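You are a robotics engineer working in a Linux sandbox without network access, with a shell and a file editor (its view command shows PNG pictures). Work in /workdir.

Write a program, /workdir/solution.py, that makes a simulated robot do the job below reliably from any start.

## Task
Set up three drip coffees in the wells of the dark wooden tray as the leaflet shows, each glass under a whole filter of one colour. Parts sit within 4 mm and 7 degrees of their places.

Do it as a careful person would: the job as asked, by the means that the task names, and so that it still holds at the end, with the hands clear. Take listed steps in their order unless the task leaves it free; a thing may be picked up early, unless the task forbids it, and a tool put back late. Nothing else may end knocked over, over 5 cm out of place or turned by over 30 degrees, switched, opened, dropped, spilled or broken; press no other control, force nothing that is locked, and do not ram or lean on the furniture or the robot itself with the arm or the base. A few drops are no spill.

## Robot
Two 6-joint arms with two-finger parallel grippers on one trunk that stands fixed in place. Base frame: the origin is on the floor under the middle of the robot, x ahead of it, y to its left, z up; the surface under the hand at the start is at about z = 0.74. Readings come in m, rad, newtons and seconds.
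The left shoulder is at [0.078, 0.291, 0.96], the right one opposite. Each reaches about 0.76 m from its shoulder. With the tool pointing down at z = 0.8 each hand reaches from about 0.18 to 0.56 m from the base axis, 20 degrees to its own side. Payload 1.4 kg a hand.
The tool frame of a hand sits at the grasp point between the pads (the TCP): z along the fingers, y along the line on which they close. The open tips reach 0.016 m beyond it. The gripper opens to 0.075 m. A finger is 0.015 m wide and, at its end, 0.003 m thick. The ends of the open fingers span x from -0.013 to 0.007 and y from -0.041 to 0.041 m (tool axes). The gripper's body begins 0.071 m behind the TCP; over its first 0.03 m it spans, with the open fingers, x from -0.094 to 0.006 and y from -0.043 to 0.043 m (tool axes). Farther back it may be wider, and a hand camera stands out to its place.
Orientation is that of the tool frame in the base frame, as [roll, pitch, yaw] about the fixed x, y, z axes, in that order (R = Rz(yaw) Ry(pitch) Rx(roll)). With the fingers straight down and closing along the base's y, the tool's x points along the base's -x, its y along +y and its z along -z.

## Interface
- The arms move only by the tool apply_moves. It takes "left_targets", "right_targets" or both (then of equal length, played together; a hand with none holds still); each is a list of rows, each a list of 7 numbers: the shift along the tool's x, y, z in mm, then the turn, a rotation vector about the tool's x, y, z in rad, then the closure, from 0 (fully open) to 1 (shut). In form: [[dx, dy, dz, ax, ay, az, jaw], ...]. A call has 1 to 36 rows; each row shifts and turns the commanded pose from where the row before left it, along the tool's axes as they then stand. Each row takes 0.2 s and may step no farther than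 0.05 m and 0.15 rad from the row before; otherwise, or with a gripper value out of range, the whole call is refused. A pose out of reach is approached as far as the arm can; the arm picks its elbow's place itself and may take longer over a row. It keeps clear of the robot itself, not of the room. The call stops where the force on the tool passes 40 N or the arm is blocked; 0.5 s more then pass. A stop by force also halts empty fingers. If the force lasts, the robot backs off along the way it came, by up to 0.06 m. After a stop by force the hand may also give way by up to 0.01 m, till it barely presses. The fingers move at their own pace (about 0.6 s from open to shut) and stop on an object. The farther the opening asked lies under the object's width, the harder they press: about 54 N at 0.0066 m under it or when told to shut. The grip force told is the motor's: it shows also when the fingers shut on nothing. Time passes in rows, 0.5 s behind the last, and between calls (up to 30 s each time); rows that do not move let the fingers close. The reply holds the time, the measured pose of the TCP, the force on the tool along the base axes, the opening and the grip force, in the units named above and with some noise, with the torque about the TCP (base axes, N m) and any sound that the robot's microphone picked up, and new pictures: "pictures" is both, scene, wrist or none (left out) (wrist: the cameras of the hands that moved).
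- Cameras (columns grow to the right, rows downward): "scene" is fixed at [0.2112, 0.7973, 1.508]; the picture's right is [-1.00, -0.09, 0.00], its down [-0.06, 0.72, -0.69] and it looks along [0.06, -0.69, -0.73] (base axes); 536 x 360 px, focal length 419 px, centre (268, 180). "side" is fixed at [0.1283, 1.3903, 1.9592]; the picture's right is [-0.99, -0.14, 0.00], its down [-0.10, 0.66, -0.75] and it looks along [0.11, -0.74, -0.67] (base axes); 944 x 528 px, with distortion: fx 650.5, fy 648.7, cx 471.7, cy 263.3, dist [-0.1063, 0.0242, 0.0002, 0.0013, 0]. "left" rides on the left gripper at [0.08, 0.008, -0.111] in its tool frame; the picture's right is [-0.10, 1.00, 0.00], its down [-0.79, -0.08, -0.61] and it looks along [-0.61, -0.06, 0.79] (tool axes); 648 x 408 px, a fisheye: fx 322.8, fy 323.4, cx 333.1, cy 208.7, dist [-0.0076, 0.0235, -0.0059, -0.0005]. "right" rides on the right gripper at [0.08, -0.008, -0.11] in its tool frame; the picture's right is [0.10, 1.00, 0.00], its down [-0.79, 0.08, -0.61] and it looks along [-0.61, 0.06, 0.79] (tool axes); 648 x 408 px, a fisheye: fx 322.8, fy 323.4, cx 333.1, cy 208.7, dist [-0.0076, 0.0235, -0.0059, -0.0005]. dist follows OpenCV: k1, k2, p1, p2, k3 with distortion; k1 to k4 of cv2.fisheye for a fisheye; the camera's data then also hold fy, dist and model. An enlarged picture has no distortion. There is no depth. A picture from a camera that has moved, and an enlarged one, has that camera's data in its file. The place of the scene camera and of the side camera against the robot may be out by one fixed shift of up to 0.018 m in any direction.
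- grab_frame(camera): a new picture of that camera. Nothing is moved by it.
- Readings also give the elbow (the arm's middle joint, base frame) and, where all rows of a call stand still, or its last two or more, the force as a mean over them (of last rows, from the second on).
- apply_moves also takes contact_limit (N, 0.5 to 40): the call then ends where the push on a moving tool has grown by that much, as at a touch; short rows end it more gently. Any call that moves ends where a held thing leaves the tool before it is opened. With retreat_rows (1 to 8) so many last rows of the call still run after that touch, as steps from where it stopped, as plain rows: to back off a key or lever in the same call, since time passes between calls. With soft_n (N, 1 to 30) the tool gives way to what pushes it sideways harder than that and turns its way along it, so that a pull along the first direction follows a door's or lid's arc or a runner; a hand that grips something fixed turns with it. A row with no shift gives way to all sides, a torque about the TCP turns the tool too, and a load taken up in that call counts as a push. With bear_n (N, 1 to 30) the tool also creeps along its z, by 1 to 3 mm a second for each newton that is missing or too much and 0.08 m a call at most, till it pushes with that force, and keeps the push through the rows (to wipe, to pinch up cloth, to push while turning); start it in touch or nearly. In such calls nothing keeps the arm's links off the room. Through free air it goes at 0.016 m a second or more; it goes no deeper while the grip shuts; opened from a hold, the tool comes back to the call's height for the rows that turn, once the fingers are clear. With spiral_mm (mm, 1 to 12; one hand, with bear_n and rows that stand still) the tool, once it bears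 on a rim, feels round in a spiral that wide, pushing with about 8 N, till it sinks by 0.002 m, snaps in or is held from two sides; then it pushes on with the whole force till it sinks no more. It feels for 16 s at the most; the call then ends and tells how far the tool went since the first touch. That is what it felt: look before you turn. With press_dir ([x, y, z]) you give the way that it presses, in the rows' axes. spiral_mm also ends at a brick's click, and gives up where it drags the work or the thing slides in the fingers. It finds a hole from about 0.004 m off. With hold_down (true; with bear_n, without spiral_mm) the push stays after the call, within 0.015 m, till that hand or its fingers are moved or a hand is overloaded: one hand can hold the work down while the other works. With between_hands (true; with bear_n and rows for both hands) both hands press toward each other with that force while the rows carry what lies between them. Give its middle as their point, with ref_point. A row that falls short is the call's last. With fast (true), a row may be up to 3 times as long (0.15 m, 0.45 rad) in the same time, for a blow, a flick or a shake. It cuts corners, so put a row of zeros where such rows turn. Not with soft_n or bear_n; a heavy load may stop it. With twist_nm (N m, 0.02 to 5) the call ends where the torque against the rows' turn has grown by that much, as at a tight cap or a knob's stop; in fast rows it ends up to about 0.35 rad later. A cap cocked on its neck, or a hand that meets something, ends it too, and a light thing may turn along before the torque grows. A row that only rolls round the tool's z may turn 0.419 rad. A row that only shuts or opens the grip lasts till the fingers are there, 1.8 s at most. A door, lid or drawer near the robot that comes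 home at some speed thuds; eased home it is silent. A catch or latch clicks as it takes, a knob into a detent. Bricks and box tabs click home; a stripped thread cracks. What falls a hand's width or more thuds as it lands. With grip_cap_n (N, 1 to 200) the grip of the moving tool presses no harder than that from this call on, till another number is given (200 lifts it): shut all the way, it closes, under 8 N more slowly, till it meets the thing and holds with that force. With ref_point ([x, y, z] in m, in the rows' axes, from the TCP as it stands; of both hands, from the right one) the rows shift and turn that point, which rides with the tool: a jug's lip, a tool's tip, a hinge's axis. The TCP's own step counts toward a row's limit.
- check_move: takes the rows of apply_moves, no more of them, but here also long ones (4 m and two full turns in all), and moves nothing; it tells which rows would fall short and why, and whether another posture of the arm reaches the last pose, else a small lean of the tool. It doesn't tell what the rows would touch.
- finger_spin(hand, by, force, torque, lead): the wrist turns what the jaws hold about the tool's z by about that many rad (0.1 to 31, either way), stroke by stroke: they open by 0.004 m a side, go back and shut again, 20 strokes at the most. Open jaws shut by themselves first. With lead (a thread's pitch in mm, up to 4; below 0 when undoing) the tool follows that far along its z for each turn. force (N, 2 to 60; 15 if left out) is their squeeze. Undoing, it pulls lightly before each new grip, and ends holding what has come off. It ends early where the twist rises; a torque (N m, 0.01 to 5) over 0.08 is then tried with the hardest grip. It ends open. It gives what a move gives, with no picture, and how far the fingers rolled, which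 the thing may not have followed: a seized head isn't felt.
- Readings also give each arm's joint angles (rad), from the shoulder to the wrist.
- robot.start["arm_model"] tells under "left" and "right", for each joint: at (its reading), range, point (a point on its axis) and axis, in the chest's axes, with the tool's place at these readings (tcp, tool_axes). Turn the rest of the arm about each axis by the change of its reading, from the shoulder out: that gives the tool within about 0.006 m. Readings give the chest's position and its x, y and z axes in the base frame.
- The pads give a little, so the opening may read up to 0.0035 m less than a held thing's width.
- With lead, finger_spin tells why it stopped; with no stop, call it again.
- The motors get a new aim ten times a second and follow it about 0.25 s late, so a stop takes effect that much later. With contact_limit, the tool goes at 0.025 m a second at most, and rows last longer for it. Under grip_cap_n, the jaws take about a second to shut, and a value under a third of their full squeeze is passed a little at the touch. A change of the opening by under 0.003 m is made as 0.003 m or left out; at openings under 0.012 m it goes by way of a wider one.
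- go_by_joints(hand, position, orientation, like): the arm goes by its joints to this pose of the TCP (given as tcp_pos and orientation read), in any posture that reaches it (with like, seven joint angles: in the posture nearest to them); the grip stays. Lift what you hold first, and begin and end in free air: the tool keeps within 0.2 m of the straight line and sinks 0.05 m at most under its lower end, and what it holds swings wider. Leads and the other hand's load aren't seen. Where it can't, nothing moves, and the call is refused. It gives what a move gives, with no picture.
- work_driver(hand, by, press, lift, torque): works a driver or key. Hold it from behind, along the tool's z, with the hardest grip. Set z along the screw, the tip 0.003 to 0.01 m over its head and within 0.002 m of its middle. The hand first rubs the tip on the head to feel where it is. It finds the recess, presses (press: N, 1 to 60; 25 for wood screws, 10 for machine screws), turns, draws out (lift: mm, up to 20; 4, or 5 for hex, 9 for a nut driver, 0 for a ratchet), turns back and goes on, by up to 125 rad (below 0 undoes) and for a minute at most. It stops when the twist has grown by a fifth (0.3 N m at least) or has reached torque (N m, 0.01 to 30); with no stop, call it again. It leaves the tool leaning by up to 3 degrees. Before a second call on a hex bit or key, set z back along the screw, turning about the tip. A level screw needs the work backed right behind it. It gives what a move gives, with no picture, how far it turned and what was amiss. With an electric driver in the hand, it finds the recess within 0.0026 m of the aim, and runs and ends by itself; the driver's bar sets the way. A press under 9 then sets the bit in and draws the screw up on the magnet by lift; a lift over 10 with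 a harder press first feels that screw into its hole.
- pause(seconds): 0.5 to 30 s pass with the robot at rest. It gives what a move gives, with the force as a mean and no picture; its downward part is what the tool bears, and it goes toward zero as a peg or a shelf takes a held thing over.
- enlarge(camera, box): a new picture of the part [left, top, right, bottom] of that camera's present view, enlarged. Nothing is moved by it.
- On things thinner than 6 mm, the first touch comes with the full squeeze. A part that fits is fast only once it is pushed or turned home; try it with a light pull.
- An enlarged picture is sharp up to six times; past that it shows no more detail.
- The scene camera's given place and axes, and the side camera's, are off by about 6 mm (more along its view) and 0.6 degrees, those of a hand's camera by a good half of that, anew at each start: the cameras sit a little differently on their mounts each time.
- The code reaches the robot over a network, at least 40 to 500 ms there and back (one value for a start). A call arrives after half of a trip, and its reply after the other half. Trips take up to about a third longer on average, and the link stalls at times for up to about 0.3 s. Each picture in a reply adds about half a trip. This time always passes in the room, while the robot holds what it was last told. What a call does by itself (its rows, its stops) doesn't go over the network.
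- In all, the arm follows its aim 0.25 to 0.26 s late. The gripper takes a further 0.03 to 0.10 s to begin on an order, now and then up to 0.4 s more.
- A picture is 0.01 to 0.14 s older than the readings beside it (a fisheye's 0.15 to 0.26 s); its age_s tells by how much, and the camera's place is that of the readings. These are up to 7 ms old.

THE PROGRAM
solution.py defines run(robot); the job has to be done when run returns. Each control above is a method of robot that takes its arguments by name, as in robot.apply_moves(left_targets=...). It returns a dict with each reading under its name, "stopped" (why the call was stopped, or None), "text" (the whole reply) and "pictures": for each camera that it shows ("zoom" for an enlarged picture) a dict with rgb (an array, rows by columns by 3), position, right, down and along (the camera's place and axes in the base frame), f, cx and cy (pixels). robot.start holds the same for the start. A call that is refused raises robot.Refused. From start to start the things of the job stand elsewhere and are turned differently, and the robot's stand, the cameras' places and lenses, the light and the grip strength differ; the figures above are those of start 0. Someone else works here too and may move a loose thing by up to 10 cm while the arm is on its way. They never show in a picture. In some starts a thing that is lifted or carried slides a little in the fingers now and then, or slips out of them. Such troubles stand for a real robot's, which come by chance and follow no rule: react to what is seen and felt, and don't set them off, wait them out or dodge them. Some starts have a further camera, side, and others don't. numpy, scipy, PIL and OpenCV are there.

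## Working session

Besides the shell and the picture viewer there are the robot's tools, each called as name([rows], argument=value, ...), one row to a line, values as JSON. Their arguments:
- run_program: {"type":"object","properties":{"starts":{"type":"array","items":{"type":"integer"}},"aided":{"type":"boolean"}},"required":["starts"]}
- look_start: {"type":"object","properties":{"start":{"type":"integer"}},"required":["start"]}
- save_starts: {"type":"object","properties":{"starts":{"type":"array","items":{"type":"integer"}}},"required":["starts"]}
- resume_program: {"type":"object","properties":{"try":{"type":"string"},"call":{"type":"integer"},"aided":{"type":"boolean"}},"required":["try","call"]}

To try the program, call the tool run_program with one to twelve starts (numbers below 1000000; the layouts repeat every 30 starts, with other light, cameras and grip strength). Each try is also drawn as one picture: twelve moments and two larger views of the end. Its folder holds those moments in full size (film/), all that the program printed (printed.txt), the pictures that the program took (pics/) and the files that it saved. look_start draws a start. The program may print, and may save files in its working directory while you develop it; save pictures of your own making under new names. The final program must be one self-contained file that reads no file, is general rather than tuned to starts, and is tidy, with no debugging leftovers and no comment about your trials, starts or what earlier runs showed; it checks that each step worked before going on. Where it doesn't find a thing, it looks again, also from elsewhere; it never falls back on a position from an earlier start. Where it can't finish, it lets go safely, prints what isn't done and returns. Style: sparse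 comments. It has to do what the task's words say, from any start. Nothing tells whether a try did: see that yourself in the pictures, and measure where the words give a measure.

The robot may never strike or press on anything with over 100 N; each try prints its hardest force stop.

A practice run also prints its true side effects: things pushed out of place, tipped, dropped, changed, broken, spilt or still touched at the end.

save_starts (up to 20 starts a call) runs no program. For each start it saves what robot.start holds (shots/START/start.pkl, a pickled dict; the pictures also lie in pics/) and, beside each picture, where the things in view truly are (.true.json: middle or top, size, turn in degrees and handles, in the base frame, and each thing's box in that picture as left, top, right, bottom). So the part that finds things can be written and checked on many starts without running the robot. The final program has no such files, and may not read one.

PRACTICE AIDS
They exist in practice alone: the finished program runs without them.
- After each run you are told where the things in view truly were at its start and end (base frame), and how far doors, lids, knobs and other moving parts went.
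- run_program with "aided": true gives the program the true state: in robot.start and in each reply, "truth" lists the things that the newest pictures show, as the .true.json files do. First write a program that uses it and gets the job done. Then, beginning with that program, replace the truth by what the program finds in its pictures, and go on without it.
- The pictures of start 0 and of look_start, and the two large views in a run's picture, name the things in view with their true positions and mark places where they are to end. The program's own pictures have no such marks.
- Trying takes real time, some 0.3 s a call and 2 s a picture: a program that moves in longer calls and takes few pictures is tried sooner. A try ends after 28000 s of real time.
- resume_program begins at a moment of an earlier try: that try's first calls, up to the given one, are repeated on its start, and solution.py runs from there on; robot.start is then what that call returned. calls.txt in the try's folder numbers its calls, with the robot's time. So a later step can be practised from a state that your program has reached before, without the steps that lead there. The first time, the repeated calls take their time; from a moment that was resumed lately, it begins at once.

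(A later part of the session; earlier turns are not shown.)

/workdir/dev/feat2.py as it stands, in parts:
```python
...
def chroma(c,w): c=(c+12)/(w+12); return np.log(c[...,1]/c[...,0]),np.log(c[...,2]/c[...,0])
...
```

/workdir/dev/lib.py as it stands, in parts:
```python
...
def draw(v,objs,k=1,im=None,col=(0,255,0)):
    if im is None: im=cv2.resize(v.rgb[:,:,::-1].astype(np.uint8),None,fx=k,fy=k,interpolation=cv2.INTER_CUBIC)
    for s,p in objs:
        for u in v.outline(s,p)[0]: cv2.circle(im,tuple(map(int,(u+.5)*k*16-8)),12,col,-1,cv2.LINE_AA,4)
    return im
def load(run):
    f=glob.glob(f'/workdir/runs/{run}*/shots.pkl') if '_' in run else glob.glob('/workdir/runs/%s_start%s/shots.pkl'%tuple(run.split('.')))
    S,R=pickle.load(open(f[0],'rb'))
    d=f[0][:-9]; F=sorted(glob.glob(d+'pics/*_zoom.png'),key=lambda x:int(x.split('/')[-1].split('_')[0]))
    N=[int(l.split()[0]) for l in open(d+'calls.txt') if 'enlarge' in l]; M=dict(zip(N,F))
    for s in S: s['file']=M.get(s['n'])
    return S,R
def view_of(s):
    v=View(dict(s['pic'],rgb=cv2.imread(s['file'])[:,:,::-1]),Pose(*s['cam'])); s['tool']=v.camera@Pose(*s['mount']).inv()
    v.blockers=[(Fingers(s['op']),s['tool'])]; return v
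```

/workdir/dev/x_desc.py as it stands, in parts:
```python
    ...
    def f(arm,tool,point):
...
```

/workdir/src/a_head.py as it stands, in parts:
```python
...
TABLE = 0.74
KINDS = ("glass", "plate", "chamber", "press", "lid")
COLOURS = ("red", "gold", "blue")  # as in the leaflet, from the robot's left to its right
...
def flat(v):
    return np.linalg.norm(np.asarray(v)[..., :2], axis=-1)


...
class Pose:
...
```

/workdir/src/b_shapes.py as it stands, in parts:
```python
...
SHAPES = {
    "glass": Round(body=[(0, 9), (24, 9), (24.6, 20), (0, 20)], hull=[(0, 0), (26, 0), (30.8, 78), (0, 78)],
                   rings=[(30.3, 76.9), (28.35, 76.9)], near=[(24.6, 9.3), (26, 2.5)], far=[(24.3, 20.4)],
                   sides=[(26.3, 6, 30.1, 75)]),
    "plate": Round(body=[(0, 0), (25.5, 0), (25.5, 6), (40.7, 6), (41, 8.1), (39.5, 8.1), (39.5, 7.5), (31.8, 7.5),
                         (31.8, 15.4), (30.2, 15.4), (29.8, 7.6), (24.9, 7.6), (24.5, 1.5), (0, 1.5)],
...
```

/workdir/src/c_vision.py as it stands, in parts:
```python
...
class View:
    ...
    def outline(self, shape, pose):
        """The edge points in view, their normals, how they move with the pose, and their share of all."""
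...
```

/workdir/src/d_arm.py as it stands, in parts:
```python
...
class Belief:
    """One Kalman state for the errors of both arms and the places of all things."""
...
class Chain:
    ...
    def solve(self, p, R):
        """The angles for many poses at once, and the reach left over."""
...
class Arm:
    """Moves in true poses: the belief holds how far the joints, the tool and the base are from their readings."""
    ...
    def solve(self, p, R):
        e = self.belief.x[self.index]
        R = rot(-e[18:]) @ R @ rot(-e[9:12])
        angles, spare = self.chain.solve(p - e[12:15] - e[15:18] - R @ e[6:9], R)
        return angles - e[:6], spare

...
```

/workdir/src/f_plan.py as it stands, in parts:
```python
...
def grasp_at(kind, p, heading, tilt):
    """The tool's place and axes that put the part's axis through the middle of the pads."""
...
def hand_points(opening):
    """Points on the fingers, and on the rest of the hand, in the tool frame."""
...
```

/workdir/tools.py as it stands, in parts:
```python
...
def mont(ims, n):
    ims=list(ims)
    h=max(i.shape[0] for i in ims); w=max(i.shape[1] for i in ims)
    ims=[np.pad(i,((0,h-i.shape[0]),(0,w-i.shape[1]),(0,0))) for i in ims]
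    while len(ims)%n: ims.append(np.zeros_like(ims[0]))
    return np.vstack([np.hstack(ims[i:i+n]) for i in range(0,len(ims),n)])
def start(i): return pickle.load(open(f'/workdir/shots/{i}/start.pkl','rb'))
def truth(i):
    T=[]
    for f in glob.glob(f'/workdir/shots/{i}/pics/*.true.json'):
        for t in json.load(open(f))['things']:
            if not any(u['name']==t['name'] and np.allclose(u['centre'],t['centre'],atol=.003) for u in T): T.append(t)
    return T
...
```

```bash
cd /workdir && cat dev/lib.py dev/show.py dev/feat.py dev/feat2.py dev/t_det.py dev/t_plan.py dev/close.py dev/moved.py; ls runs runs/013* | head -80; cat tools.py | head -50
```

```text
import sys,glob
sys.path.insert(0,'/workdir')
from tools import *
for _f in sorted(glob.glob('/workdir/src/*.py')): exec(compile(open(_f).read(),_f,'exec'))
np.set_printoptions(precision=2,suppress=True,linewidth=170)
def draw(v,objs,k=1,im=None,col=(0,255,0)):
    if im is None: im=cv2.resize(v.rgb[:,:,::-1].astype(np.uint8),None,fx=k,fy=k,interpolation=cv2.INTER_CUBIC)
    for s,p in objs:
        for u in v.outline(s,p)[0]: cv2.circle(im,tuple(map(int,(u+.5)*k*16-8)),12,col,-1,cv2.LINE_AA,4)
    return im
def load(run):
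    f=glob.glob(f'/workdir/runs/{run}*/shots.pkl') if '_' in run else glob.glob('/workdir/runs/%s_start%s/shots.pkl'%tuple(run.split('.')))
    S,R=pickle.load(open(f[0],'rb'))
    d=f[0][:-9]; F=sorted(glob.glob(d+'pics/*_zoom.png'),key=lambda x:int(x.split('/')[-1].split('_')[0]))
    N=[int(l.split()[0]) for l in open(d+'calls.txt') if 'enlarge' in l]; M=dict(zip(N,F))
    for s in S: s['file']=M.get(s['n'])
    return S,R
def view_of(s):
    v=View(dict(s['pic'],rgb=cv2.imread(s['file'])[:,:,::-1]),Pose(*s['cam'])); s['tool']=v.camera@Pose(*s['mount']).inv()
    v.blockers=[(Fingers(s['op']),s['tool'])]; return v
from lib import *
# show.py RUN.START i j k ... [-raw] [-n cols] [-w width]
A=sys.argv[2:]; raw='-raw' in A; g=lambda k,d:int(A[A.index(k)+1]) if k in A else d
S,R=load(sys.argv[1]); ims=[]; W=g('-w',420)
for i in A:
    if i.startswith('-'): break
    s=S[int(i)]; v=view_of(s); im=cv2.imread(s['file'])
    if not raw:
        for k,c,p,R_,ok,slot in s['parts']:
            if v.framed(p,-100) and v.camera.into(p)[2]>.05: draw(v,[(SHAPES[k],Pose(p,R_))],1,im,(0,255,0) if ok else (255,0,255))
        if s['load']: draw(v,[(SHAPES[s['load'][0]],s['tool']@Pose(*s['load'][2:]))],1,im,(255,255,0))
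    im=cv2.resize(im,None,fx=W/im.shape[1],fy=W/im.shape[1],interpolation=cv2.INTER_AREA); cv2.putText(im,i,(5,18),0,.6,(255,255,255),2); ims.append(im)
cv2.imwrite('v/show.png',mont(ims,g('-n',3)))
from lib import *
from multiprocessing import Pool
GRID=np.array([(x,y,TABLE) for x in np.arange(.25,.65,.013) for y in np.arange(-.55,.55,.013)])
def samp(v,P):
    P=P[v.shows(P)]; return sample(v.rgb,v.pixels(P)[None])[0] if len(P)>5 else np.zeros((0,3))
def feats(v,k,P):
    c=samp(v,GRID); wood=np.median(c[c.sum(1)>=np.median(c.sum(1))],0) if len(c)>10 else np.full(3,np.nan)
    sh=SHAPES[k]; eye=P.into(v.camera.p)
    def reg(*rz,own=True):
        L=np.vstack([ring(r*MM,z*MM,32)[0] for r,z in rz])
        if own: L=L[~behind_turned(sh.body,L,eye)]
        return samp(v,P.out(L))
    body={'glass':[(8,20.5),(16,20.5)],'plate':[(36,8.3),(27,8),(15,2)],'chamber':[(27.9,15),(27.9,30),(27.9,45),(28,56.3)],'press':[(12,2),(19,2)],'lid':[(17,10),(25,8.8)]}[k]
    core={'glass':[(29.3,77)],'plate':[(10,2)],'chamber':[(8,56),(16,56)],'press':[(3,33),(6,27)],'lid':[(3,28),(7.5,22)]}[k]
    L=np.vstack([ring(sh.radius+d,0,32)[0] for d in(.012,.024)]); L=L[~sh.hides(L,eye)]
    return dict(wood=wood,body=reg(*body),core=reg(*core),around=samp(v,P.out(L)))
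def one(st):
    S,R=load('013.%d'%st); out=[]
    for i,s in enumerate(S):
        if i<14: continue
        v=view_of(s); T=[t for t in s['truth'] if t['foot_top_z'][0]<.77]
        def true(k,p):
            c=[t for t in T if t['name'].split()[-1]==k and flat(np.array(t['centre'])-p)<.025+.06*np.linalg.norm(p-v.camera.p)]
            return c and c[0]['name'].split()[0]
        if s['search'] and i<60:
            eye=v.camera.p; seen=[]
            for centre,radius in v.circles(TABLE+.02):
                for k,marks in MARKS.items():
                    for r,z in np.array(marks)*MM if k!='tray' else ():
                        p=eye+(centre-eye)*r/radius-UP*z
                        if -.03<p[2]-TABLE<.03+RAIL*(k=='plate') and not any(kk==k and np.linalg.norm(pp-p)<.01 for kk,pp in seen):
                            sight=(p-eye)*.03; f=v.fit(SHAPES[k],upright(p),block_diag(np.outer(sight,sight)+spread([.0015]*3),spread([.025]*3)))
                            if f and f.share>.6 and f.quality>.5:
                                seen.append((k,f.pose.p)); out.append(dict(st=st,i=i,k=k,q=f.quality,share=f.share,true=true(k,f.pose.p),close=False,pose=(f.pose.p,f.pose.R),**feats(v,k,f.pose)))
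        elif not s['search'] and not s['load']:
            for k,c,p,R_,ok,slot in s['parts']:
                if k!='tray' and slot is None and p[2]<.77 and v.framed(p,60) and np.linalg.norm(p-v.camera.p)<.25:
                    f=v.fit(SHAPES[k],Pose(p,R_),spread([.002]*3,[.02]*3))
                    if f and f.share>.6: out.append(dict(st=st,i=i,k=k,q=f.quality,share=f.share,true=true(k,f.pose.p),close=True,pose=(f.pose.p,f.pose.R),**feats(v,k,f.pose)))
    return out
if __name__=='__main__':
    pickle.dump(sum(Pool(2).map(one,(31,36,39,40,41,44,45,47,48,50,51,52)),[]),open('dev/feat.pkl','wb'))
from lib import *
D=pickle.load(open('dev/feat.pkl','rb')); ims=[]
col={'red':(0,0,255),'gold':(0,170,220),'blue':(255,0,0),'coffee':(0,160,0)}
def sc(pts,xl,yl,t):
    im=np.full((300,310,3),255,np.uint8); X=lambda x:int((x-xl[0])/(xl[1]-xl[0])*300+5); Y=lambda y:int(295-(y-yl[0])/(yl[1]-yl[0])*280)
    for g in np.linspace(*xl,6): cv2.line(im,(X(g),0),(X(g),300),(225,)*3); cv2.putText(im,'%.2g'%g,(X(g)-8,297),0,.33,(0,0,0))
    for g in np.linspace(*yl,6): cv2.line(im,(0,Y(g)),(310,Y(g)),(225,)*3); cv2.putText(im,'%.2g'%g,(0,Y(g)),0,.33,(0,0,0))
    for x,y,d in sorted(pts,key=lambda p:bool(p[2]['true'])):
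        if np.isfinite(x+y): cv2.circle(im,(X(np.clip(x,*xl)),Y(np.clip(y,*yl))),2,col.get(d['true'] or 0,(90,90,90)),1 if d['close'] else -1)
    cv2.putText(im,t,(30,12),0,.42,(0,0,0)); return im
def chroma(c,w): c=(c+12)/(w+12); return np.log(c[...,1]/c[...,0]),np.log(c[...,2]/c[...,0])
for d in D:
    m=lambda a:np.median(a,0) if len(a) else np.full(3,np.nan)
    d['g'],d['b']=chroma(m(d['body']),d['wood']); d['dark']=m(d['core']).sum()/d['wood'].sum(); d['lum']=m(d['body']).sum()/d['wood'].sum()
    g,b=chroma(d['around'],d['wood']); d['ar']=np.mean((np.abs(g)<.15)&(np.abs(b)<.22)&(d['around'].sum(1)>.5*d['wood'].sum())) if len(g) else np.nan
if __name__=='__main__':
    for f,xl,yl,t in ((lambda d:(d['g'],d['b']),(-1.5,1),(-1.5,1),'g vs b'),(lambda d:(d['q'],d['ar']),(.5,1),(0,1),'q vs around'),(lambda d:(d['dark'],d['lum']),(0,1.25),(0,1.25),'core vs body lum')):
        for k in KINDS: ims.append(sc([(*f(d),d) for d in D if d['k']==k],*((xl,yl) if k!='glass' or t[0]!='g' else ((-.25,.25),(-.25,.5))),k+' '+t))
    cv2.imwrite('v/show.png',mont(ims,5)); print(len(D),sum(bool(d['true']) for d in D))
from lib import *
import time
class Rob: pass
B,mounts,X=pickle.load(open('dev/ba2.pkl','rb'))
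def report(W,T):
    E=[]
    for t in T:
        k=t['name'].split(); c=[p for p in W.standing() if p.kind==k[-1] and (k[0]=='coffee' or p.colour==k[0])]
        e=min([p.pose.p[:2]-t['centre'][:2] for p in c],key=np.linalg.norm) if c else np.array([np.nan]*2); E.append(e*1e3)
        if not np.linalg.norm(e)<.02: print('   BAD',t['name'],e)
    E=np.array(E); print('  mean',np.nanmean(E,0),'sd',np.nanstd(E,0))
for st in map(int,sys.argv[1:]):
    D=pickle.load(open(f'runs/008_start{st}/cal.pkl','rb')); r=Rob(); r.start=dict(D['start']); r.start['pictures']=start(st)['pictures']
    b=Belief(); arms={n:Arm(r,n,b) for n in('left','right')}; W=World(b)
    for n,a in arms.items(): a.mount=mounts[st,n]
    for i,d in enumerate([d for d in D['views'] if d['tag']=='wide']):
        a=arms[d['hand']]; t=time.time(); v,c=W.digest(Shot(a,d['pic'],a.chain.angles(Pose(d['p'],d['R'])),d['op']),True)
        print(i,'%.1fs'%(time.time()-t),' '.join(p.colour[0]+p.kind[:2]+'%d'%(p.merit*100) for p in c))
    report(W,D['truth'])
from lib import *
import time
class Rob: pass
def sim(st,verbose=False):
    r=Rob(); r.start=start(st); b=Belief(); arms=[Arm(r,n,b) for n in('left','right')]; W=World(b)
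    for t in truth(st):
        k=t['name'].split(); p=[p for p in W.missing() if p.kind==k[-1] and (k[0]=='coffee' or p.colour==k[0])][0]
        p.put([*t['centre'][:2],t['foot_top_z'][0]],.001,np.radians(t['yaw'])%np.pi)
    if W.missing(): print(st,'missing in truth',*W.missing())
    P=Planner(W,arms); out=[]; t=time.time()
    for kind in KINDS:
        for it in range(9):
            tasks=[(p,s) for p in W.parts if p.kind==kind and p.slot is None and p.standing for s in P.slots_for(p)]
            if not tasks: break
            m=P.choose(tasks)
            if m.part is None:
                out.append('FAIL('+','.join(str(p) for p,_ in tasks)+')')
                for p,s in tasks:
                    if p.slot is None and len(P.stacks[s])==KINDS.index(kind): p.put(P.seat(s,kind),.001); p.slot=s; P.stacks[s].append(p)
                break
            tag='%s%s:%s%.1f/%.1f'%(m.part.colour[0],m.part.kind[:2],m.arm.name[0].upper(),m.tilt,m.cost)
            if m.slot is None: m.part.put(m.spot,.001); out.append('['+tag+']')
            else:
                m.part.put(P.seat(m.slot,kind),.001); m.part.slot=m.slot; P.stacks[m.slot].append(m.part)
                if verbose or m.cost>2.5: out.append(tag)
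    print(st,'%.0fs'%(time.time()-t),*out,flush=True); return arms
for st in (map(int,sys.argv[1:]) if len(sys.argv)>1 else range(30)): arms=sim(st,len(sys.argv)>1)
print(np.degrees([arms[0].chain.low,arms[0].chain.high]))
from lib import *
# close-ups of held parts with overlay
rows=[]
for run,want in (('013.41',[('plate','red'),('press','blue'),('lid','red')]),('013.44',[('plate','gold'),('press','gold'),('lid','gold')])):
    S,R=load(run)
    for k,c in want:
        i=[i for i,s in enumerate(S) if s['load'] and s['load'][:2]==(k,c)][0]; s=S[i-1]; v=view_of(s)
        q=[q for q in s['parts'] if q[:2]==(k,c)][0]; P=Pose(q[2],q[3]); f=v.fit(SHAPES[k],P,spread([.001]*3,[.02]*3)); P=f.pose
        im=cv2.imread(s['file']); K=3; im=cv2.resize(im,None,fx=K,fy=K,interpolation=cv2.INTER_CUBIC); draw(v,[(SHAPES[k],P)],K,im,(0,200,0))
        uv=v.outline(SHAPES[k],P)[0]*K; c0=(uv.min(0)+uv.max(0))/2; h=int((uv.max(0)-uv.min(0)).max()*.56)
        rows.append(cv2.resize(cv2.getRectSubPix(im,(2*h,2*h),tuple(c0)),(520,520),interpolation=cv2.INTER_AREA)); print(k,c,f.quality)
cv2.imwrite('v/show.png',mont(rows,3))
from lib import *
for d in sorted(sum([glob.glob(f'runs/{a}*/shots.pkl') for a in sys.argv[1:]],[])):
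    S,R=pickle.load(open(d,'rb')); out=[]; ref=None
    for i,b in enumerate(S):
        if len(b['truth'])!=16: continue
        if ref is not None:
            a=ref; 
            for t,u in zip(a['truth'],b['truth']):
                dp=np.array(u['centre'])-t['centre']
                held=any(s['load'] and s['load'][0]==t['name'].split()[-1] and t['name'].split()[0] in('coffee',s['load'][1]) and np.linalg.norm(np.array(w['centre'])-s['cam'][0])<.25 for s,w in((a,t),(b,u)))
                if np.linalg.norm(dp)>.004 and not held: out.append('look %d %s %s by %s tilt %s'%(i,t['name'],np.round(t['centre'][:2],2),np.round(dp*1e3).astype(int),u['tilt']))
        ref=b
    print(d.split('/')[1],sum(len(s['truth'])==16 for s in S),'/',len(S),*out,sep=' | ')
runs:
003_start5
004_start5
005_start0
006_start5
007_start5
008_start0
008_start12
008_start2
008_start7
009_start3
009_start4
010_start3
010_start8
011_start8
012_start8
013_start31
013_start36
013_start39
013_start40
013_start41
013_start44
013_start45
013_start47
013_start48
013_start50
013_start51
013_start52
014_start50
015_start45
016_start45
017_start45
017_start50
017_start52

runs/013_start31:
calls.txt
film
film.png
log.txt
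pics
printed.txt
shots.pkl
solution.py

runs/013_start36:
calls.txt
film
film.png
log.txt
pics
printed.txt
shots.pkl
solution.py

runs/013_start39:
calls.txt
film
film.png
log.txt
pics
printed.txt
shots.pkl
solution.py

runs/013_start40:
calls.txt
film
film.png
log.txt
pics
printed.txt
shots.pkl
solution.py

runs/013_start41:
calls.txt
film
film.png
log.txt
import pickle, json, glob, numpy as np, cv2
def mont(ims, n):
    ims=list(ims)
    h=max(i.shape[0] for i in ims); w=max(i.shape[1] for i in ims)
    ims=[np.pad(i,((0,h-i.shape[0]),(0,w-i.shape[1]),(0,0))) for i in ims]
    while len(ims)%n: ims.append(np.zeros_like(ims[0]))
    return np.vstack([np.hstack(ims[i:i+n]) for i in range(0,len(ims),n)])
def start(i): return pickle.load(open(f'/workdir/shots/{i}/start.pkl','rb'))
def truth(i):
    T=[]
    for f in glob.glob(f'/workdir/shots/{i}/pics/*.true.json'):
        for t in json.load(open(f))['things']:
            if not any(u['name']==t['name'] and np.allclose(u['centre'],t['centre'],atol=.003) for u in T): T.append(t)
    return T
def plot(series, w=900, h=230, lim=None, title=''):
    im=np.full((h,w,3),255,np.uint8); lo,hi=lim or (min(map(np.min,series)),max(map(np.max,series)))
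    Y=lambda y:int(h-10-(y-lo)/(hi-lo+1e-9)*(h-20))
    for y in np.arange(np.ceil(lo),hi,max(1,round((hi-lo)/10))): cv2.line(im,(0,Y(y)),(w,Y(y)),(220,220,220)); cv2.putText(im,'%g'%y,(0,Y(y)),0,.35,(0,0,0))
    for s,c in zip(series,[(0,0,0),(0,0,255),(255,0,0),(0,160,0),(200,0,200),(0,150,200)]):
        P=np.array([(int(20+i*(w-30)/len(s)),Y(y)) for i,y in enumerate(s)]); cv2.polylines(im,[P],False,c,1,cv2.LINE_AA)
        for p in P: cv2.circle(im,tuple(map(int,p)),1,c,-1)
    cv2.putText(im,title,(40,15),0,.5,(0,0,0)); return im
```

View /workdir/runs/013_start41/film.png

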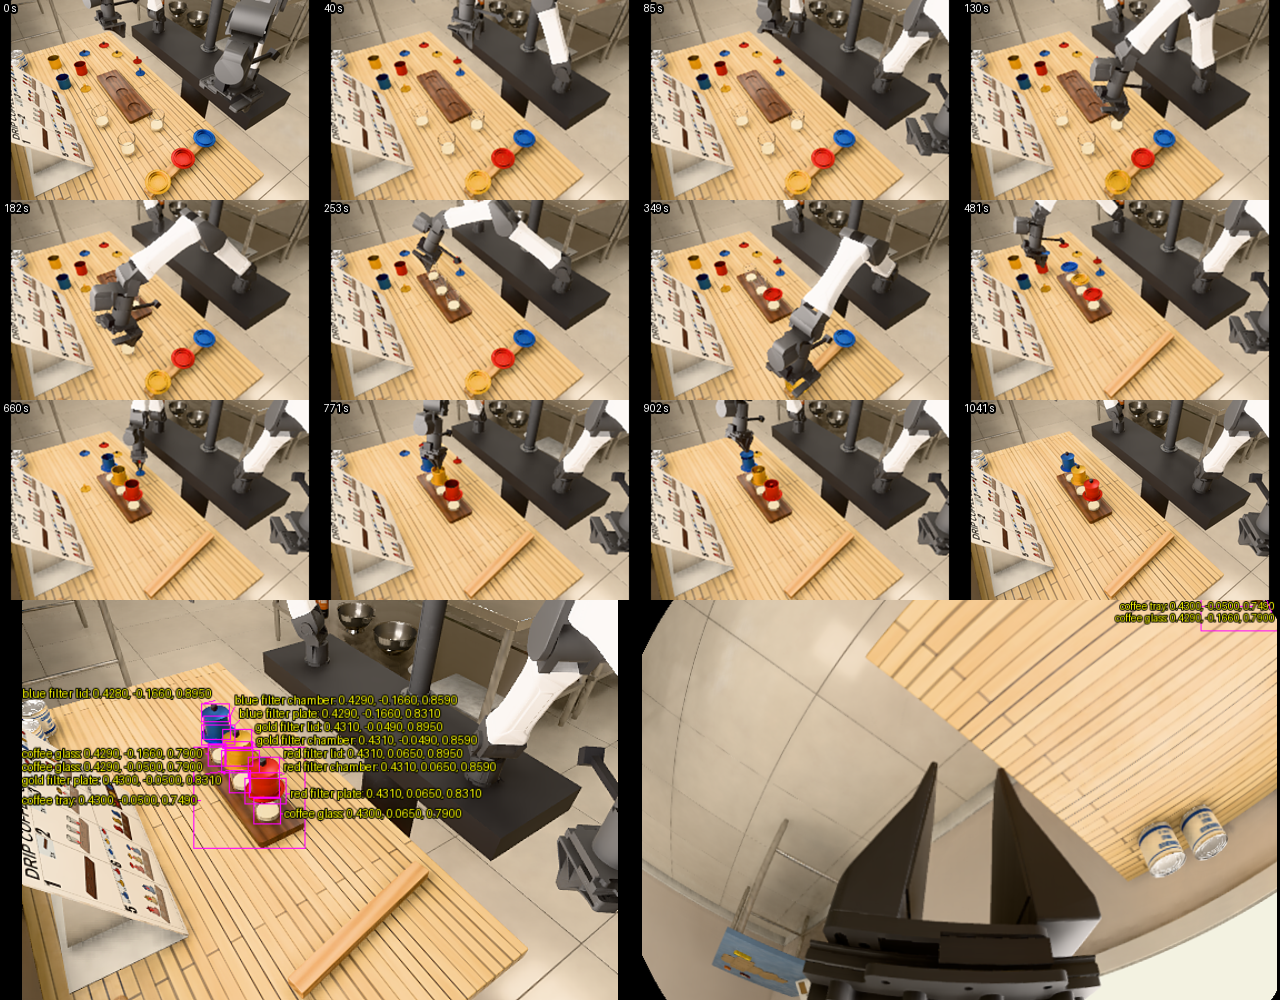

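```bash
cd /workdir && sed -n 30,130p runs/013_start41/log.txt | cut -c1-170; cat runs/013_start41/printed.txt | head; head -30 runs/013_start41/calls.txt | cut -c1-200
```

```text
  51    85   look 27 r f359 bpr rpr wtr gli
  51    85 left dq [-1.1  0.8 -1.7  0.2  0.0 -0.4] tool [-1.6  0.1 -3.4] [-0.3 -0.3 -0.2] base [-0.1  1.3 -5.1]
  51    85 right dq [-0.5  0.1 -0.7  1.2 -1.4  3.0] tool [-0.7 -0.0 -3.4] [-0.4 -0.0  0.2] base [ 0.4 -1.1 -5.2]
  51    85 missing
  51    85 PICK clear glass left tilt 0.3 cost 0.0 slot 0 spot None
  56   118   look 28 l f359 cgl cgl gpl wtr cgl gpr
  56   118  picked False open 75.1
  56   118 PICK clear glass left tilt 0.3 cost 0.0 slot 0 spot None
  60   124   look 29 l f359 cgl cgl gpl wtr cgl gpr
  63   128      fit cgl q0.59 s1.00 d[-0.4 -0.4  0.1] lean0.1
  63   128   look 30 l f881 cgl
  66   130      fit cgl q0.56 s1.00 d[-1.1 -0.6 -0.2] lean0.5
  66   130   look 31 l f794 cgl
  72   136   lower True 6 off [ 0.0 -0.1  0.1] turn [-0.1  0.2 -0.1]
  76   140      grip True [17.5 -0.6 72.1] lean 1.7 axis [-17.0   0.5]
  76   140  picked True open 61.0
  79   144      grip True [17.7 -0.6 72.0] lean 1.0 axis [-17.0   0.4]
  79   144   look 32 l f721 wtr cgl
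  82   147      grip True [17.7 -0.6 72.0] lean 1.0 axis [-17.0   0.5]
  82   147   look 33 l f735 wtr
  90   154   lower True 8 off [-0.2 -0.3 11.8] turn [ 0.2  0.4 -0.1]
  92   155      grip True [17.7 -0.6 72.0] lean 0.5 axis [-17.0   0.5]
  92   155   look 34 l f727 wtr
 100   163   lower True 8 off [-0.1  0.2  0.1] turn [0.2 0.2 0.1]
 104   168   look 35 l f881 wtr
 104   168      fit cgl q0.68 s0.95 d[-0.3 -0.3 -0.3] lean0.2
 104   168  placed clear glass truth (array([430.0,  64.0, 751.0]), 0) 
 104   168 PICK clear glass left tilt 0.3 cost 0.1 slot 1 spot None
 108   174   look 36 l f359 cgl gpl cgl
 111   177      fit cgl q0.60 s1.00 d[0.5 0.5 0.2] lean0.2
 111   177   look 37 l f889 cgl
 114   180      fit cgl q0.59 s1.00 d[-0.1 -0.6  0.1] lean0.2
 114   180   look 38 l f802 cgl
 124   188   lower True 10 off [ 0.5  0.1 -1.1] turn [ 0.1  0.0 -0.0]
 128   193      grip True [18.9 -0.4 70.6] lean 2.2 axis [-16.9   0.4]
 128   193  picked True open 59.9
 131   200      grip True [19.0 -0.5 70.5] lean 1.0 axis [-16.9   0.5]
 131   200      fit wtr q0.73 s0.31 d[-2.0 -2.0  2.8] lean0.5
 131   200   look 39 l f722 wtr
 134   202      grip True [19.1 -0.6 70.5] lean 0.6 axis [-16.9   0.5]
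 134   202      fit wtr q0.73 s0.31 d[-1.3 -0.6  0.6] lean0.3
 134   202   look 40 l f719 wtr
 143   211   lower True 9 off [-0.7  0.0  9.8] turn [ 0.3  0.4 -0.2]
 145   212      grip True [19.1 -0.5 70.5] lean 0.6 axis [-16.9   0.5]
 145   212      fit wtr q0.75 s0.27 d[0.7 0.7 0.3] lean0.2
 145   212   look 41 l f724 wtr
 153   219   lower True 8 off [-0.6  1.0 -0.9] turn [ 0.1  0.3 -0.1]
 157   224      fit wtr q0.74 s0.27 d[0.9 1.4 0.6] lean0.2
 157   224   look 42 l f865 wtr gpr
 157   224      fit cgl q0.70 s0.94 d[-0.7  0.0 -0.7] lean0.3
 157   224  placed clear glass truth (array([429.0, -51.0, 751.0]), 0) 
 157   224 PICK clear glass left tilt 0.6 cost 1.4 slot 2 spot None
 161   230      fit cgl q0.62 s1.00 d[-1.0  1.0 -1.7] lean0.3
 161   230   look 43 l f359 cgl gpr
 164   233      fit cgl q0.58 s1.00 d[ 0.6 -0.7 -0.7] lean0.2
 164   233   look 44 l f888 cgl
 167   235      fit cgl q0.55 s1.00 d[-0.5  0.0  0.0] lean0.2
 167   235   look 45 l f828 cgl
 175   243   lower True 8 off [-0.5  0.1 -0.7] turn [ 0.2  0.5 -0.1]
 179   248      grip True [36.9 -0.1 63.2] lean 2.3 axis [-31.8   0.2]
 179   248  picked True open 61.4
 182   254      grip True [36.9 -0.1 63.4] lean 3.6 axis [-31.8   0.1]
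 182   254   look 46 l f771 gpr
 185   257      grip True [36.9 -0.1 63.4] lean 2.1 axis [-31.7   0.1]
 185   257   look 47 l f773 gpr bli
 189   261   lower True 4 off [-0.1  1.1 11.4] turn [0.4 0.1 0.0]
 191   262      grip True [37.0 -0.1 63.3] lean 0.6 axis [-31.8   0.1]
 191   262   look 48 l f767 gpr bch bli
 198   269   lower True 7 off [-0.4  1.1 -0.9] turn [0.4 0.5 0.0]
 202   274   look 49 l f869 gpr
 202   274      fit cgl q0.65 s0.92 d[-1.2  0.2 -0.5] lean0.1
 202   274  placed clear glass truth (array([ 429.0, -166.0,  751.0]), 0) 
 202   274 PICK red plate left tilt 0.3 cost 0.0 slot 0 spot None
 206   283      fit bpl q0.90 s0.37 d[ 0.0  0.9 -0.5] lean1.4
 206   283      fit rpl q0.92 s1.00 d[ 1.3 -1.3 -1.5] lean0.6
 206   283   look 50 l f359 bpl rpl gpl
 209   286      fit rpl q0.79 s1.00 d[-0.1 -1.1  0.0] lean0.2
 209   286   look 51 l f745 rpl
 212   288      fit rpl q0.78 s1.00 d[ 0.1 -0.7 -0.1] lean0.3
 212   288   look 52 l f721 rpl
 220   296   lower True 8 off [-0.6 -0.6  0.3] turn [ 0.1 -0.0  0.1]
 224   300      grip True [ 4.3 -0.2 28.3] lean 1.5 axis [-17.4   0.6]
 224   300  picked True open 63.4
 227   306      grip True [ 4.3 -0.2 28.3] lean 0.2 axis [-17.4   0.6]
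 227   306   look 53 l f769 cgl cgl
 230   309      grip True [ 4.3 -0.2 28.2] lean 0.2 axis [-17.5   0.6]
 230   309      fit cgl q0.66 s0.59 d[-0.6 -0.2  0.4] lean0.3
 230   309   look 54 l f772 cgl cgl
 235   314   lower True 5 off [-0.5  0.4 11.6] turn [ 0.2  0.2 -0.0]
 237   315      grip True [ 4.3 -0.2 28.2] lean 0.2 axis [-17.4   0.7]
 237   315      fit cgl q0.53 s0.35 d[-0.3 -0.2  1.2] lean0.2
 237   315   look 55 l f729 cgl
 243   320   lower True 6 off [-0.2  0.1  0.4] turn [-0.2 -0.3 -0.1]
 247   325      fit cgl q0.59 s0.25 d[0.4 1.2 1.0] lean0.8
 247   325   look 56 l f770 cgl cgl wtr
 247   325      fit rpl q0.79 s1.00 d[-0.2  0.3 -0.4] lean0.3
 247   325  placed red plate truth (array([430.0,  65.0, 823.0]), 0) true rel [ 0.0  1.0 72.0] est rel [-0.3  0.3 71.9]
 247   325 PICK gold plate left tilt 0.3 cost 0.0 slot 1 spot None
 251   332      fit gpl q0.71 s1.00 d[-0.3  0.1 -1.8] lean0.6
 251   332   look 57 l f359 gpl
 254   336      fit gpl q0.57 s1.00 d[ 0.1  0.8 -0.3] lean0.3
The gold press is hard to make out in the fingers.
calls 869 sim 1041.4 real 765
1 3.2 s apply_moves
2 4.1 s go_by_joints
3 8.3 s apply_moves
4 9.2 s go_by_joints
5 10.4 s apply_moves
6 11.6 s pause
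7 11.7 s enlarge
8 12.9 s pause
9 13.1 s enlarge
10 17.1 s apply_moves
11 18.2 s pause
12 18.3 s enlarge
13 22.1 s apply_moves
14 23.2 s pause
15 23.3 s enlarge
16 26.8 s apply_moves
17 28.0 s pause
18 28.2 s enlarge
19 32.7 s apply_moves
20 33.8 s pause
21 33.9 s enlarge
22 38.4 s apply_moves
23 39.5 s pause
24 39.7 s enlarge
25 43.1 s apply_moves
26 44.3 s pause
27 44.4 s enlarge
28 50.6 s apply_moves
29 51.7 s apply_moves
30 52.8 s pause
```

```bash
cd /workdir && python3 dev/feat2.py
```

```text
3518 1527
```

View /workdir/v/show.png

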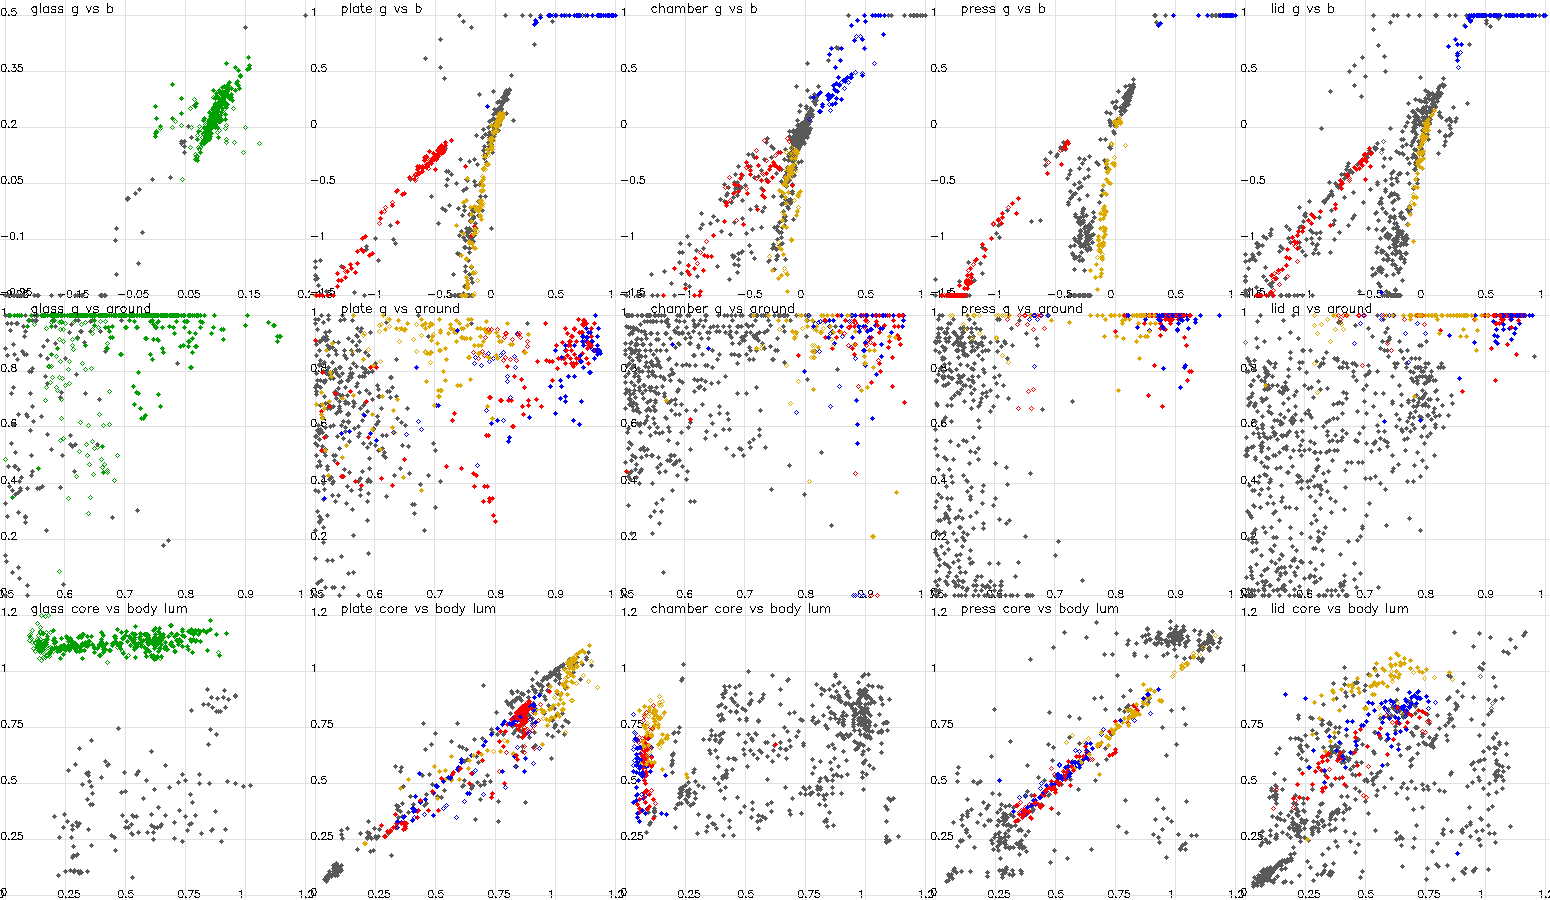

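```bash
cd /workdir && cat > dev/feat3.py <<'EOF'
from feat2 import *
from collections import Counter
def rec(d):
    k=d['k']; w=d['wood']
    if not np.isfinite(w).all() or len(d['body'])<8 or len(d['core'])<6: return 'n/a'
    g,b=chroma(d['body'],w); lum=np.median(d['body'].sum(1))/w.sum(); core=d['core'].sum(1)/w.sum()
    if len(d['around'])>5 and d['ar']<(.25 if k=='plate' else .4) and not d['close']: return 'around'
    if k=='glass': return 'coffee' if lum>1 and np.median(b)>.04 else 'milk'
    if lum<.22: return 'dark'
    if k=='chamber' and np.median(core)>.24: return 'core'
    if k=='lid' and np.percentile(core,20)>.7*lum: return 'knob'
    red,blue=np.mean(g<.2*b-.17),np.mean(b>.35)
    d['votes']=red,blue,np.mean((b<-.3)&(g>.2*b-.17))
    return 'blue' if blue>.3 else 'red' if red>.35 else 'gold'
Q={'glass':.58,'plate':.66,'chamber':.7,'press':.66,'lid':.7}
for k in KINDS:
    for close in(0,1):
        C=Counter((d['true'] or '-',rec(d)) for d in D if d['k']==k and d['close']==close and (close or d['q']>Q[k]))
        print(k,close,dict(sorted(C.items())),'lowq',sum(1 for d in D if d['k']==k and not d['close'] and d['true'] and d['q']<=Q[k]) )
for d in D:
    if d['true'] and rec(d) in COLOURS and rec(d)!=d['true'] and d['q']>.6: print(d['st'],d['i'],d['k'],d['true'],rec(d),'q%.2f'%d['q'],np.array(d['votes']))
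ph=[d for d in D if not d['true'] and rec(d) in COLOURS+('coffee',) and d['q']>Q[d['k']]]
ims=[]; cache={}
for d in ph[:60]:
    if d['st'] not in cache: cache[d['st']]=load('013.%d'%d['st'])[0]
    s=cache[d['st']][d['i']]; v=view_of(s); P=Pose(*d['pose']); im=cv2.resize(cv2.imread(s['file']),None,fx=2,fy=2); draw(v,[(SHAPES[d['k']],P)],2,im)
    uv=v.outline(SHAPES[d['k']],P)[0]*2; h=int(np.ptp(uv,axis=0).max()*.8); c=cv2.resize(cv2.getRectSubPix(im,(2*h,2*h),tuple(uv.mean(0))),(130,130),interpolation=cv2.INTER_AREA)
    cv2.putText(c,'%s%s %.2f'%(rec(d)[0],d['k'][:2],d['q']),(2,12),0,.45,(255,255,255)); ims.append(c)
print(len(ph)); cv2.imwrite('v/show.png',mont(ims,10))
EOF
python3 dev/feat3.py
```

```text
glass 0 {('-', 'around'): 6, ('-', 'milk'): 38, ('coffee', 'coffee'): 305} lowq 19
glass 1 {('coffee', 'coffee'): 107} lowq 19
plate 0 {('-', 'blue'): 1, ('-', 'dark'): 5, ('-', 'n/a'): 5, ('-', 'red'): 3, ('blue', 'blue'): 67, ('gold', 'gold'): 87, ('gold', 'n/a'): 6, ('gold', 'red'): 1, ('red', 'red'): 104} lowq 64
plate 1 {('blue', 'blue'): 21, ('gold', 'gold'): 22, ('red', 'red'): 22} lowq 64
chamber 0 {('-', 'around'): 3, ('-', 'core'): 81, ('blue', 'blue'): 53, ('gold', 'around'): 3, ('gold', 'core'): 1, ('gold', 'gold'): 44, ('red', 'red'): 54} lowq 5
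chamber 1 {('-', 'n/a'): 1, ('blue', 'blue'): 13, ('blue', 'n/a'): 4, ('gold', 'gold'): 32, ('red', 'n/a'): 2, ('red', 'red'): 19} lowq 5
press 0 {('-', 'around'): 2, ('-', 'gold'): 2, ('-', 'n/a'): 4, ('-', 'red'): 1, ('blue', 'blue'): 68, ('blue', 'n/a'): 3, ('gold', 'gold'): 57, ('red', 'red'): 72} lowq 3
press 1 {('blue', 'blue'): 12, ('gold', 'gold'): 19, ('red', 'red'): 14} lowq 3
lid 0 {('-', 'around'): 7, ('-', 'dark'): 135, ('-', 'gold'): 10, ('-', 'knob'): 23, ('-', 'n/a'): 2, ('-', 'red'): 6, ('blue', 'blue'): 70, ('blue', 'dark'): 1, ('blue', 'n/a'): 2, ('gold', 'gold'): 57, ('red', 'n/a'): 1, ('red', 'red'): 51} lowq 3
lid 1 {('-', 'knob'): 3, ('-', 'n/a'): 1, ('blue', 'blue'): 12, ('gold', 'gold'): 12, ('red', 'red'): 15} lowq 3
48 46 plate gold red q0.68 [1. 0. 0.]
48 53 plate gold red q0.65 [1. 0. 0.]
51 26 plate red gold q0.65 [0.19 0.   0.31]
23
```

View /workdir/v/show.png

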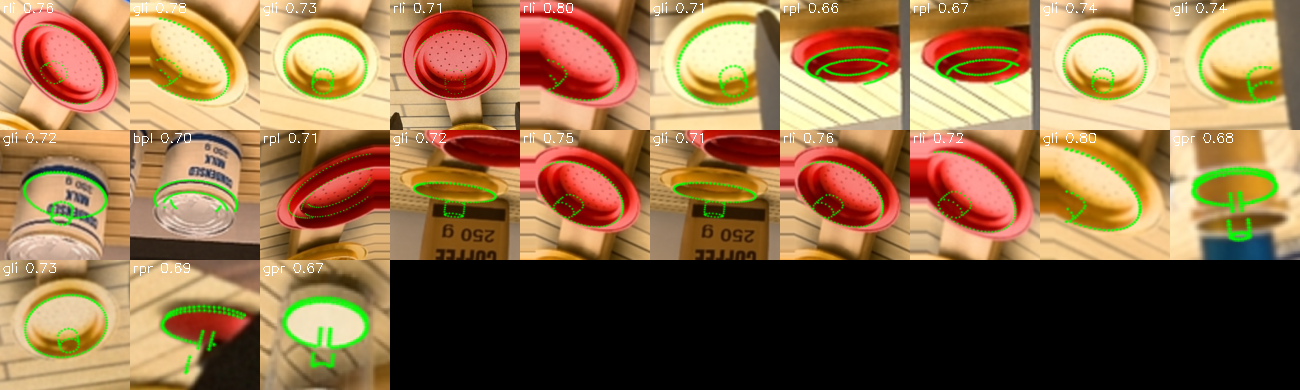

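```bash
cd /workdir && cat > dev/t_reach.py <<'EOF'
from lib import *
class Rob: pass
r=Rob(); r.start=start(0); b=Belief(); arms=[Arm(r,n,b) for n in('left','right')]; a=arms[0]
print(a.chain.base,a.chain.offset,a.chain.links,a.chain.wrist,np.degrees(a.chain.low),np.degrees(a.chain.high))
for kind in KINDS:
    out=[]
    for t in (.3,.6,.8,.9,1.,1.1):
        rr=np.arange(.3,.8,.001); P=np.c_[a.chain.base[0]+rr,a.chain.base[1]+0*rr,TABLE+0*rr]
        tcp,R=grasp_at(kind,P,0*rr,t+0*rr); sp=a.solve(tcp,R)[1]
        low=min((tcp[0]+pts@R[0].T)[:,2].min() for pts in hand_points(.04)[1:])-TABLE
        out.append('%.1f:%.3f(%.0f)'%(t,rr[sp>.007].max(),low*1e3))
    print(kind,*out)
L=[]
for st in range(30):
    S=start(st); base=[Arm(type('R',(),dict(start=S)),n,Belief()).chain.base for n in('left','right')]
    T=truth(st); d=[(min(flat(np.array(t['centre'])-b) for b in base),t['name']) for t in T]
    tr=[t for t in T if 'tray' in t['name']][0]
    print(st,'tray',np.round(tr['centre'][:2],2),tr['yaw'],*['%.3f %s'%(x,n.replace('filter ','')) for x,n in sorted(d)[::-1][:3] if x>.62],sep=' | ')
EOF
python3 dev/t_reach.py
```

```text
[0.06 0.3  0.96] 0.01994590862715507 [0.26 0.25 0.07] [-0.04 -0.   -0.17] [-173.01  -87.98  -11.76  -74.25  -87.99 -118.01] [147.99 118.02 161.24 101.75  88.01 117.99]
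glass 0.3:0.552(122) 0.6:0.626(113) 0.8:0.671(86) 0.9:0.691(71) 1.0:0.708(55) 1.1:0.722(38)
plate 0.3:0.558(75) 0.6:0.632(66) 0.8:0.677(40) 0.9:0.697(25) 1.0:0.715(8) 1.1:0.729(-9)
chamber 0.3:0.556(101) 0.6:0.629(92) 0.8:0.673(65) 0.9:0.692(50) 1.0:0.709(34) 1.1:0.723(17)
press 0.3:0.557(86) 0.6:0.632(77) 0.8:0.677(50) 0.9:0.696(35) 1.0:0.714(19) 1.1:0.728(2)
lid 0.3:0.558(80) 0.6:0.633(71) 0.8:0.677(44) 0.9:0.696(29) 1.0:0.713(13) 1.1:0.727(-4)
0 | tray | [0.41 0.05] | 95.0
1 | tray | [ 0.41 -0.05] | -91.0
2 | tray | [ 0.43 -0.05] | -90.0
3 | tray | [ 0.52 -0.03] | -86.0 | 0.737 gold lid | 0.682 red press | 0.644 blue press
4 | tray | [ 0.52 -0.03] | -89.0 | 0.640 gold lid | 0.635 red chamber
5 | tray | [0.54 0.14] | -89.0 | 0.650 red chamber | 0.630 gold plate | 0.627 coffee glass
6 | tray | [ 0.48 -0.06] | -91.0
7 | tray | [ 0.43 -0.02] | -90.0
8 | tray | [0.39 0.07] | -84.0
9 | tray | [0.51 0.03] | 69.0 | 0.637 gold plate | 0.632 blue chamber
10 | tray | [ 0.53 -0.02] | 98.0
11 | tray | [ 0.43 -0.05] | -90.0
12 | tray | [0.42 0.07] | 93.0
13 | tray | [ 0.38 -0.02] | -88.0
14 | tray | [ 0.48 -0.05] | -90.0
15 | tray | [ 0.45 -0.06] | -91.0 | 0.657 red chamber
16 | tray | [0.4  0.04] | -93.0
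17 | tray | [0.42 0.19] | -82.0
18 | tray | [ 0.53 -0.06] | 66.0 | 0.621 gold plate
19 | tray | [ 0.37 -0.04] | -90.0
20 | tray | [0.49 0.04] | -91.0 | 0.661 blue chamber
21 | tray | [ 0.42 -0.02] | 81.0
22 | tray | [0.48 0.05] | -90.0 | 0.670 blue chamber | 0.637 gold plate
23 | tray | [0.54 0.06] | -88.0 | 0.672 gold plate | 0.670 red chamber | 0.650 coffee glass
24 | tray | [0.53 0.05] | -90.0 | 0.666 blue press | 0.659 red press | 0.627 blue lid
25 | tray | [0.41 0.07] | -86.0
26 | tray | [0.41 0.04] | -81.0
27 | tray | [ 0.38 -0.1 ] | -90.0
28 | tray | [0.52 0.08] | -115.0 | 0.651 blue lid
29 | tray | [0.36 0.12] | -93.0
```

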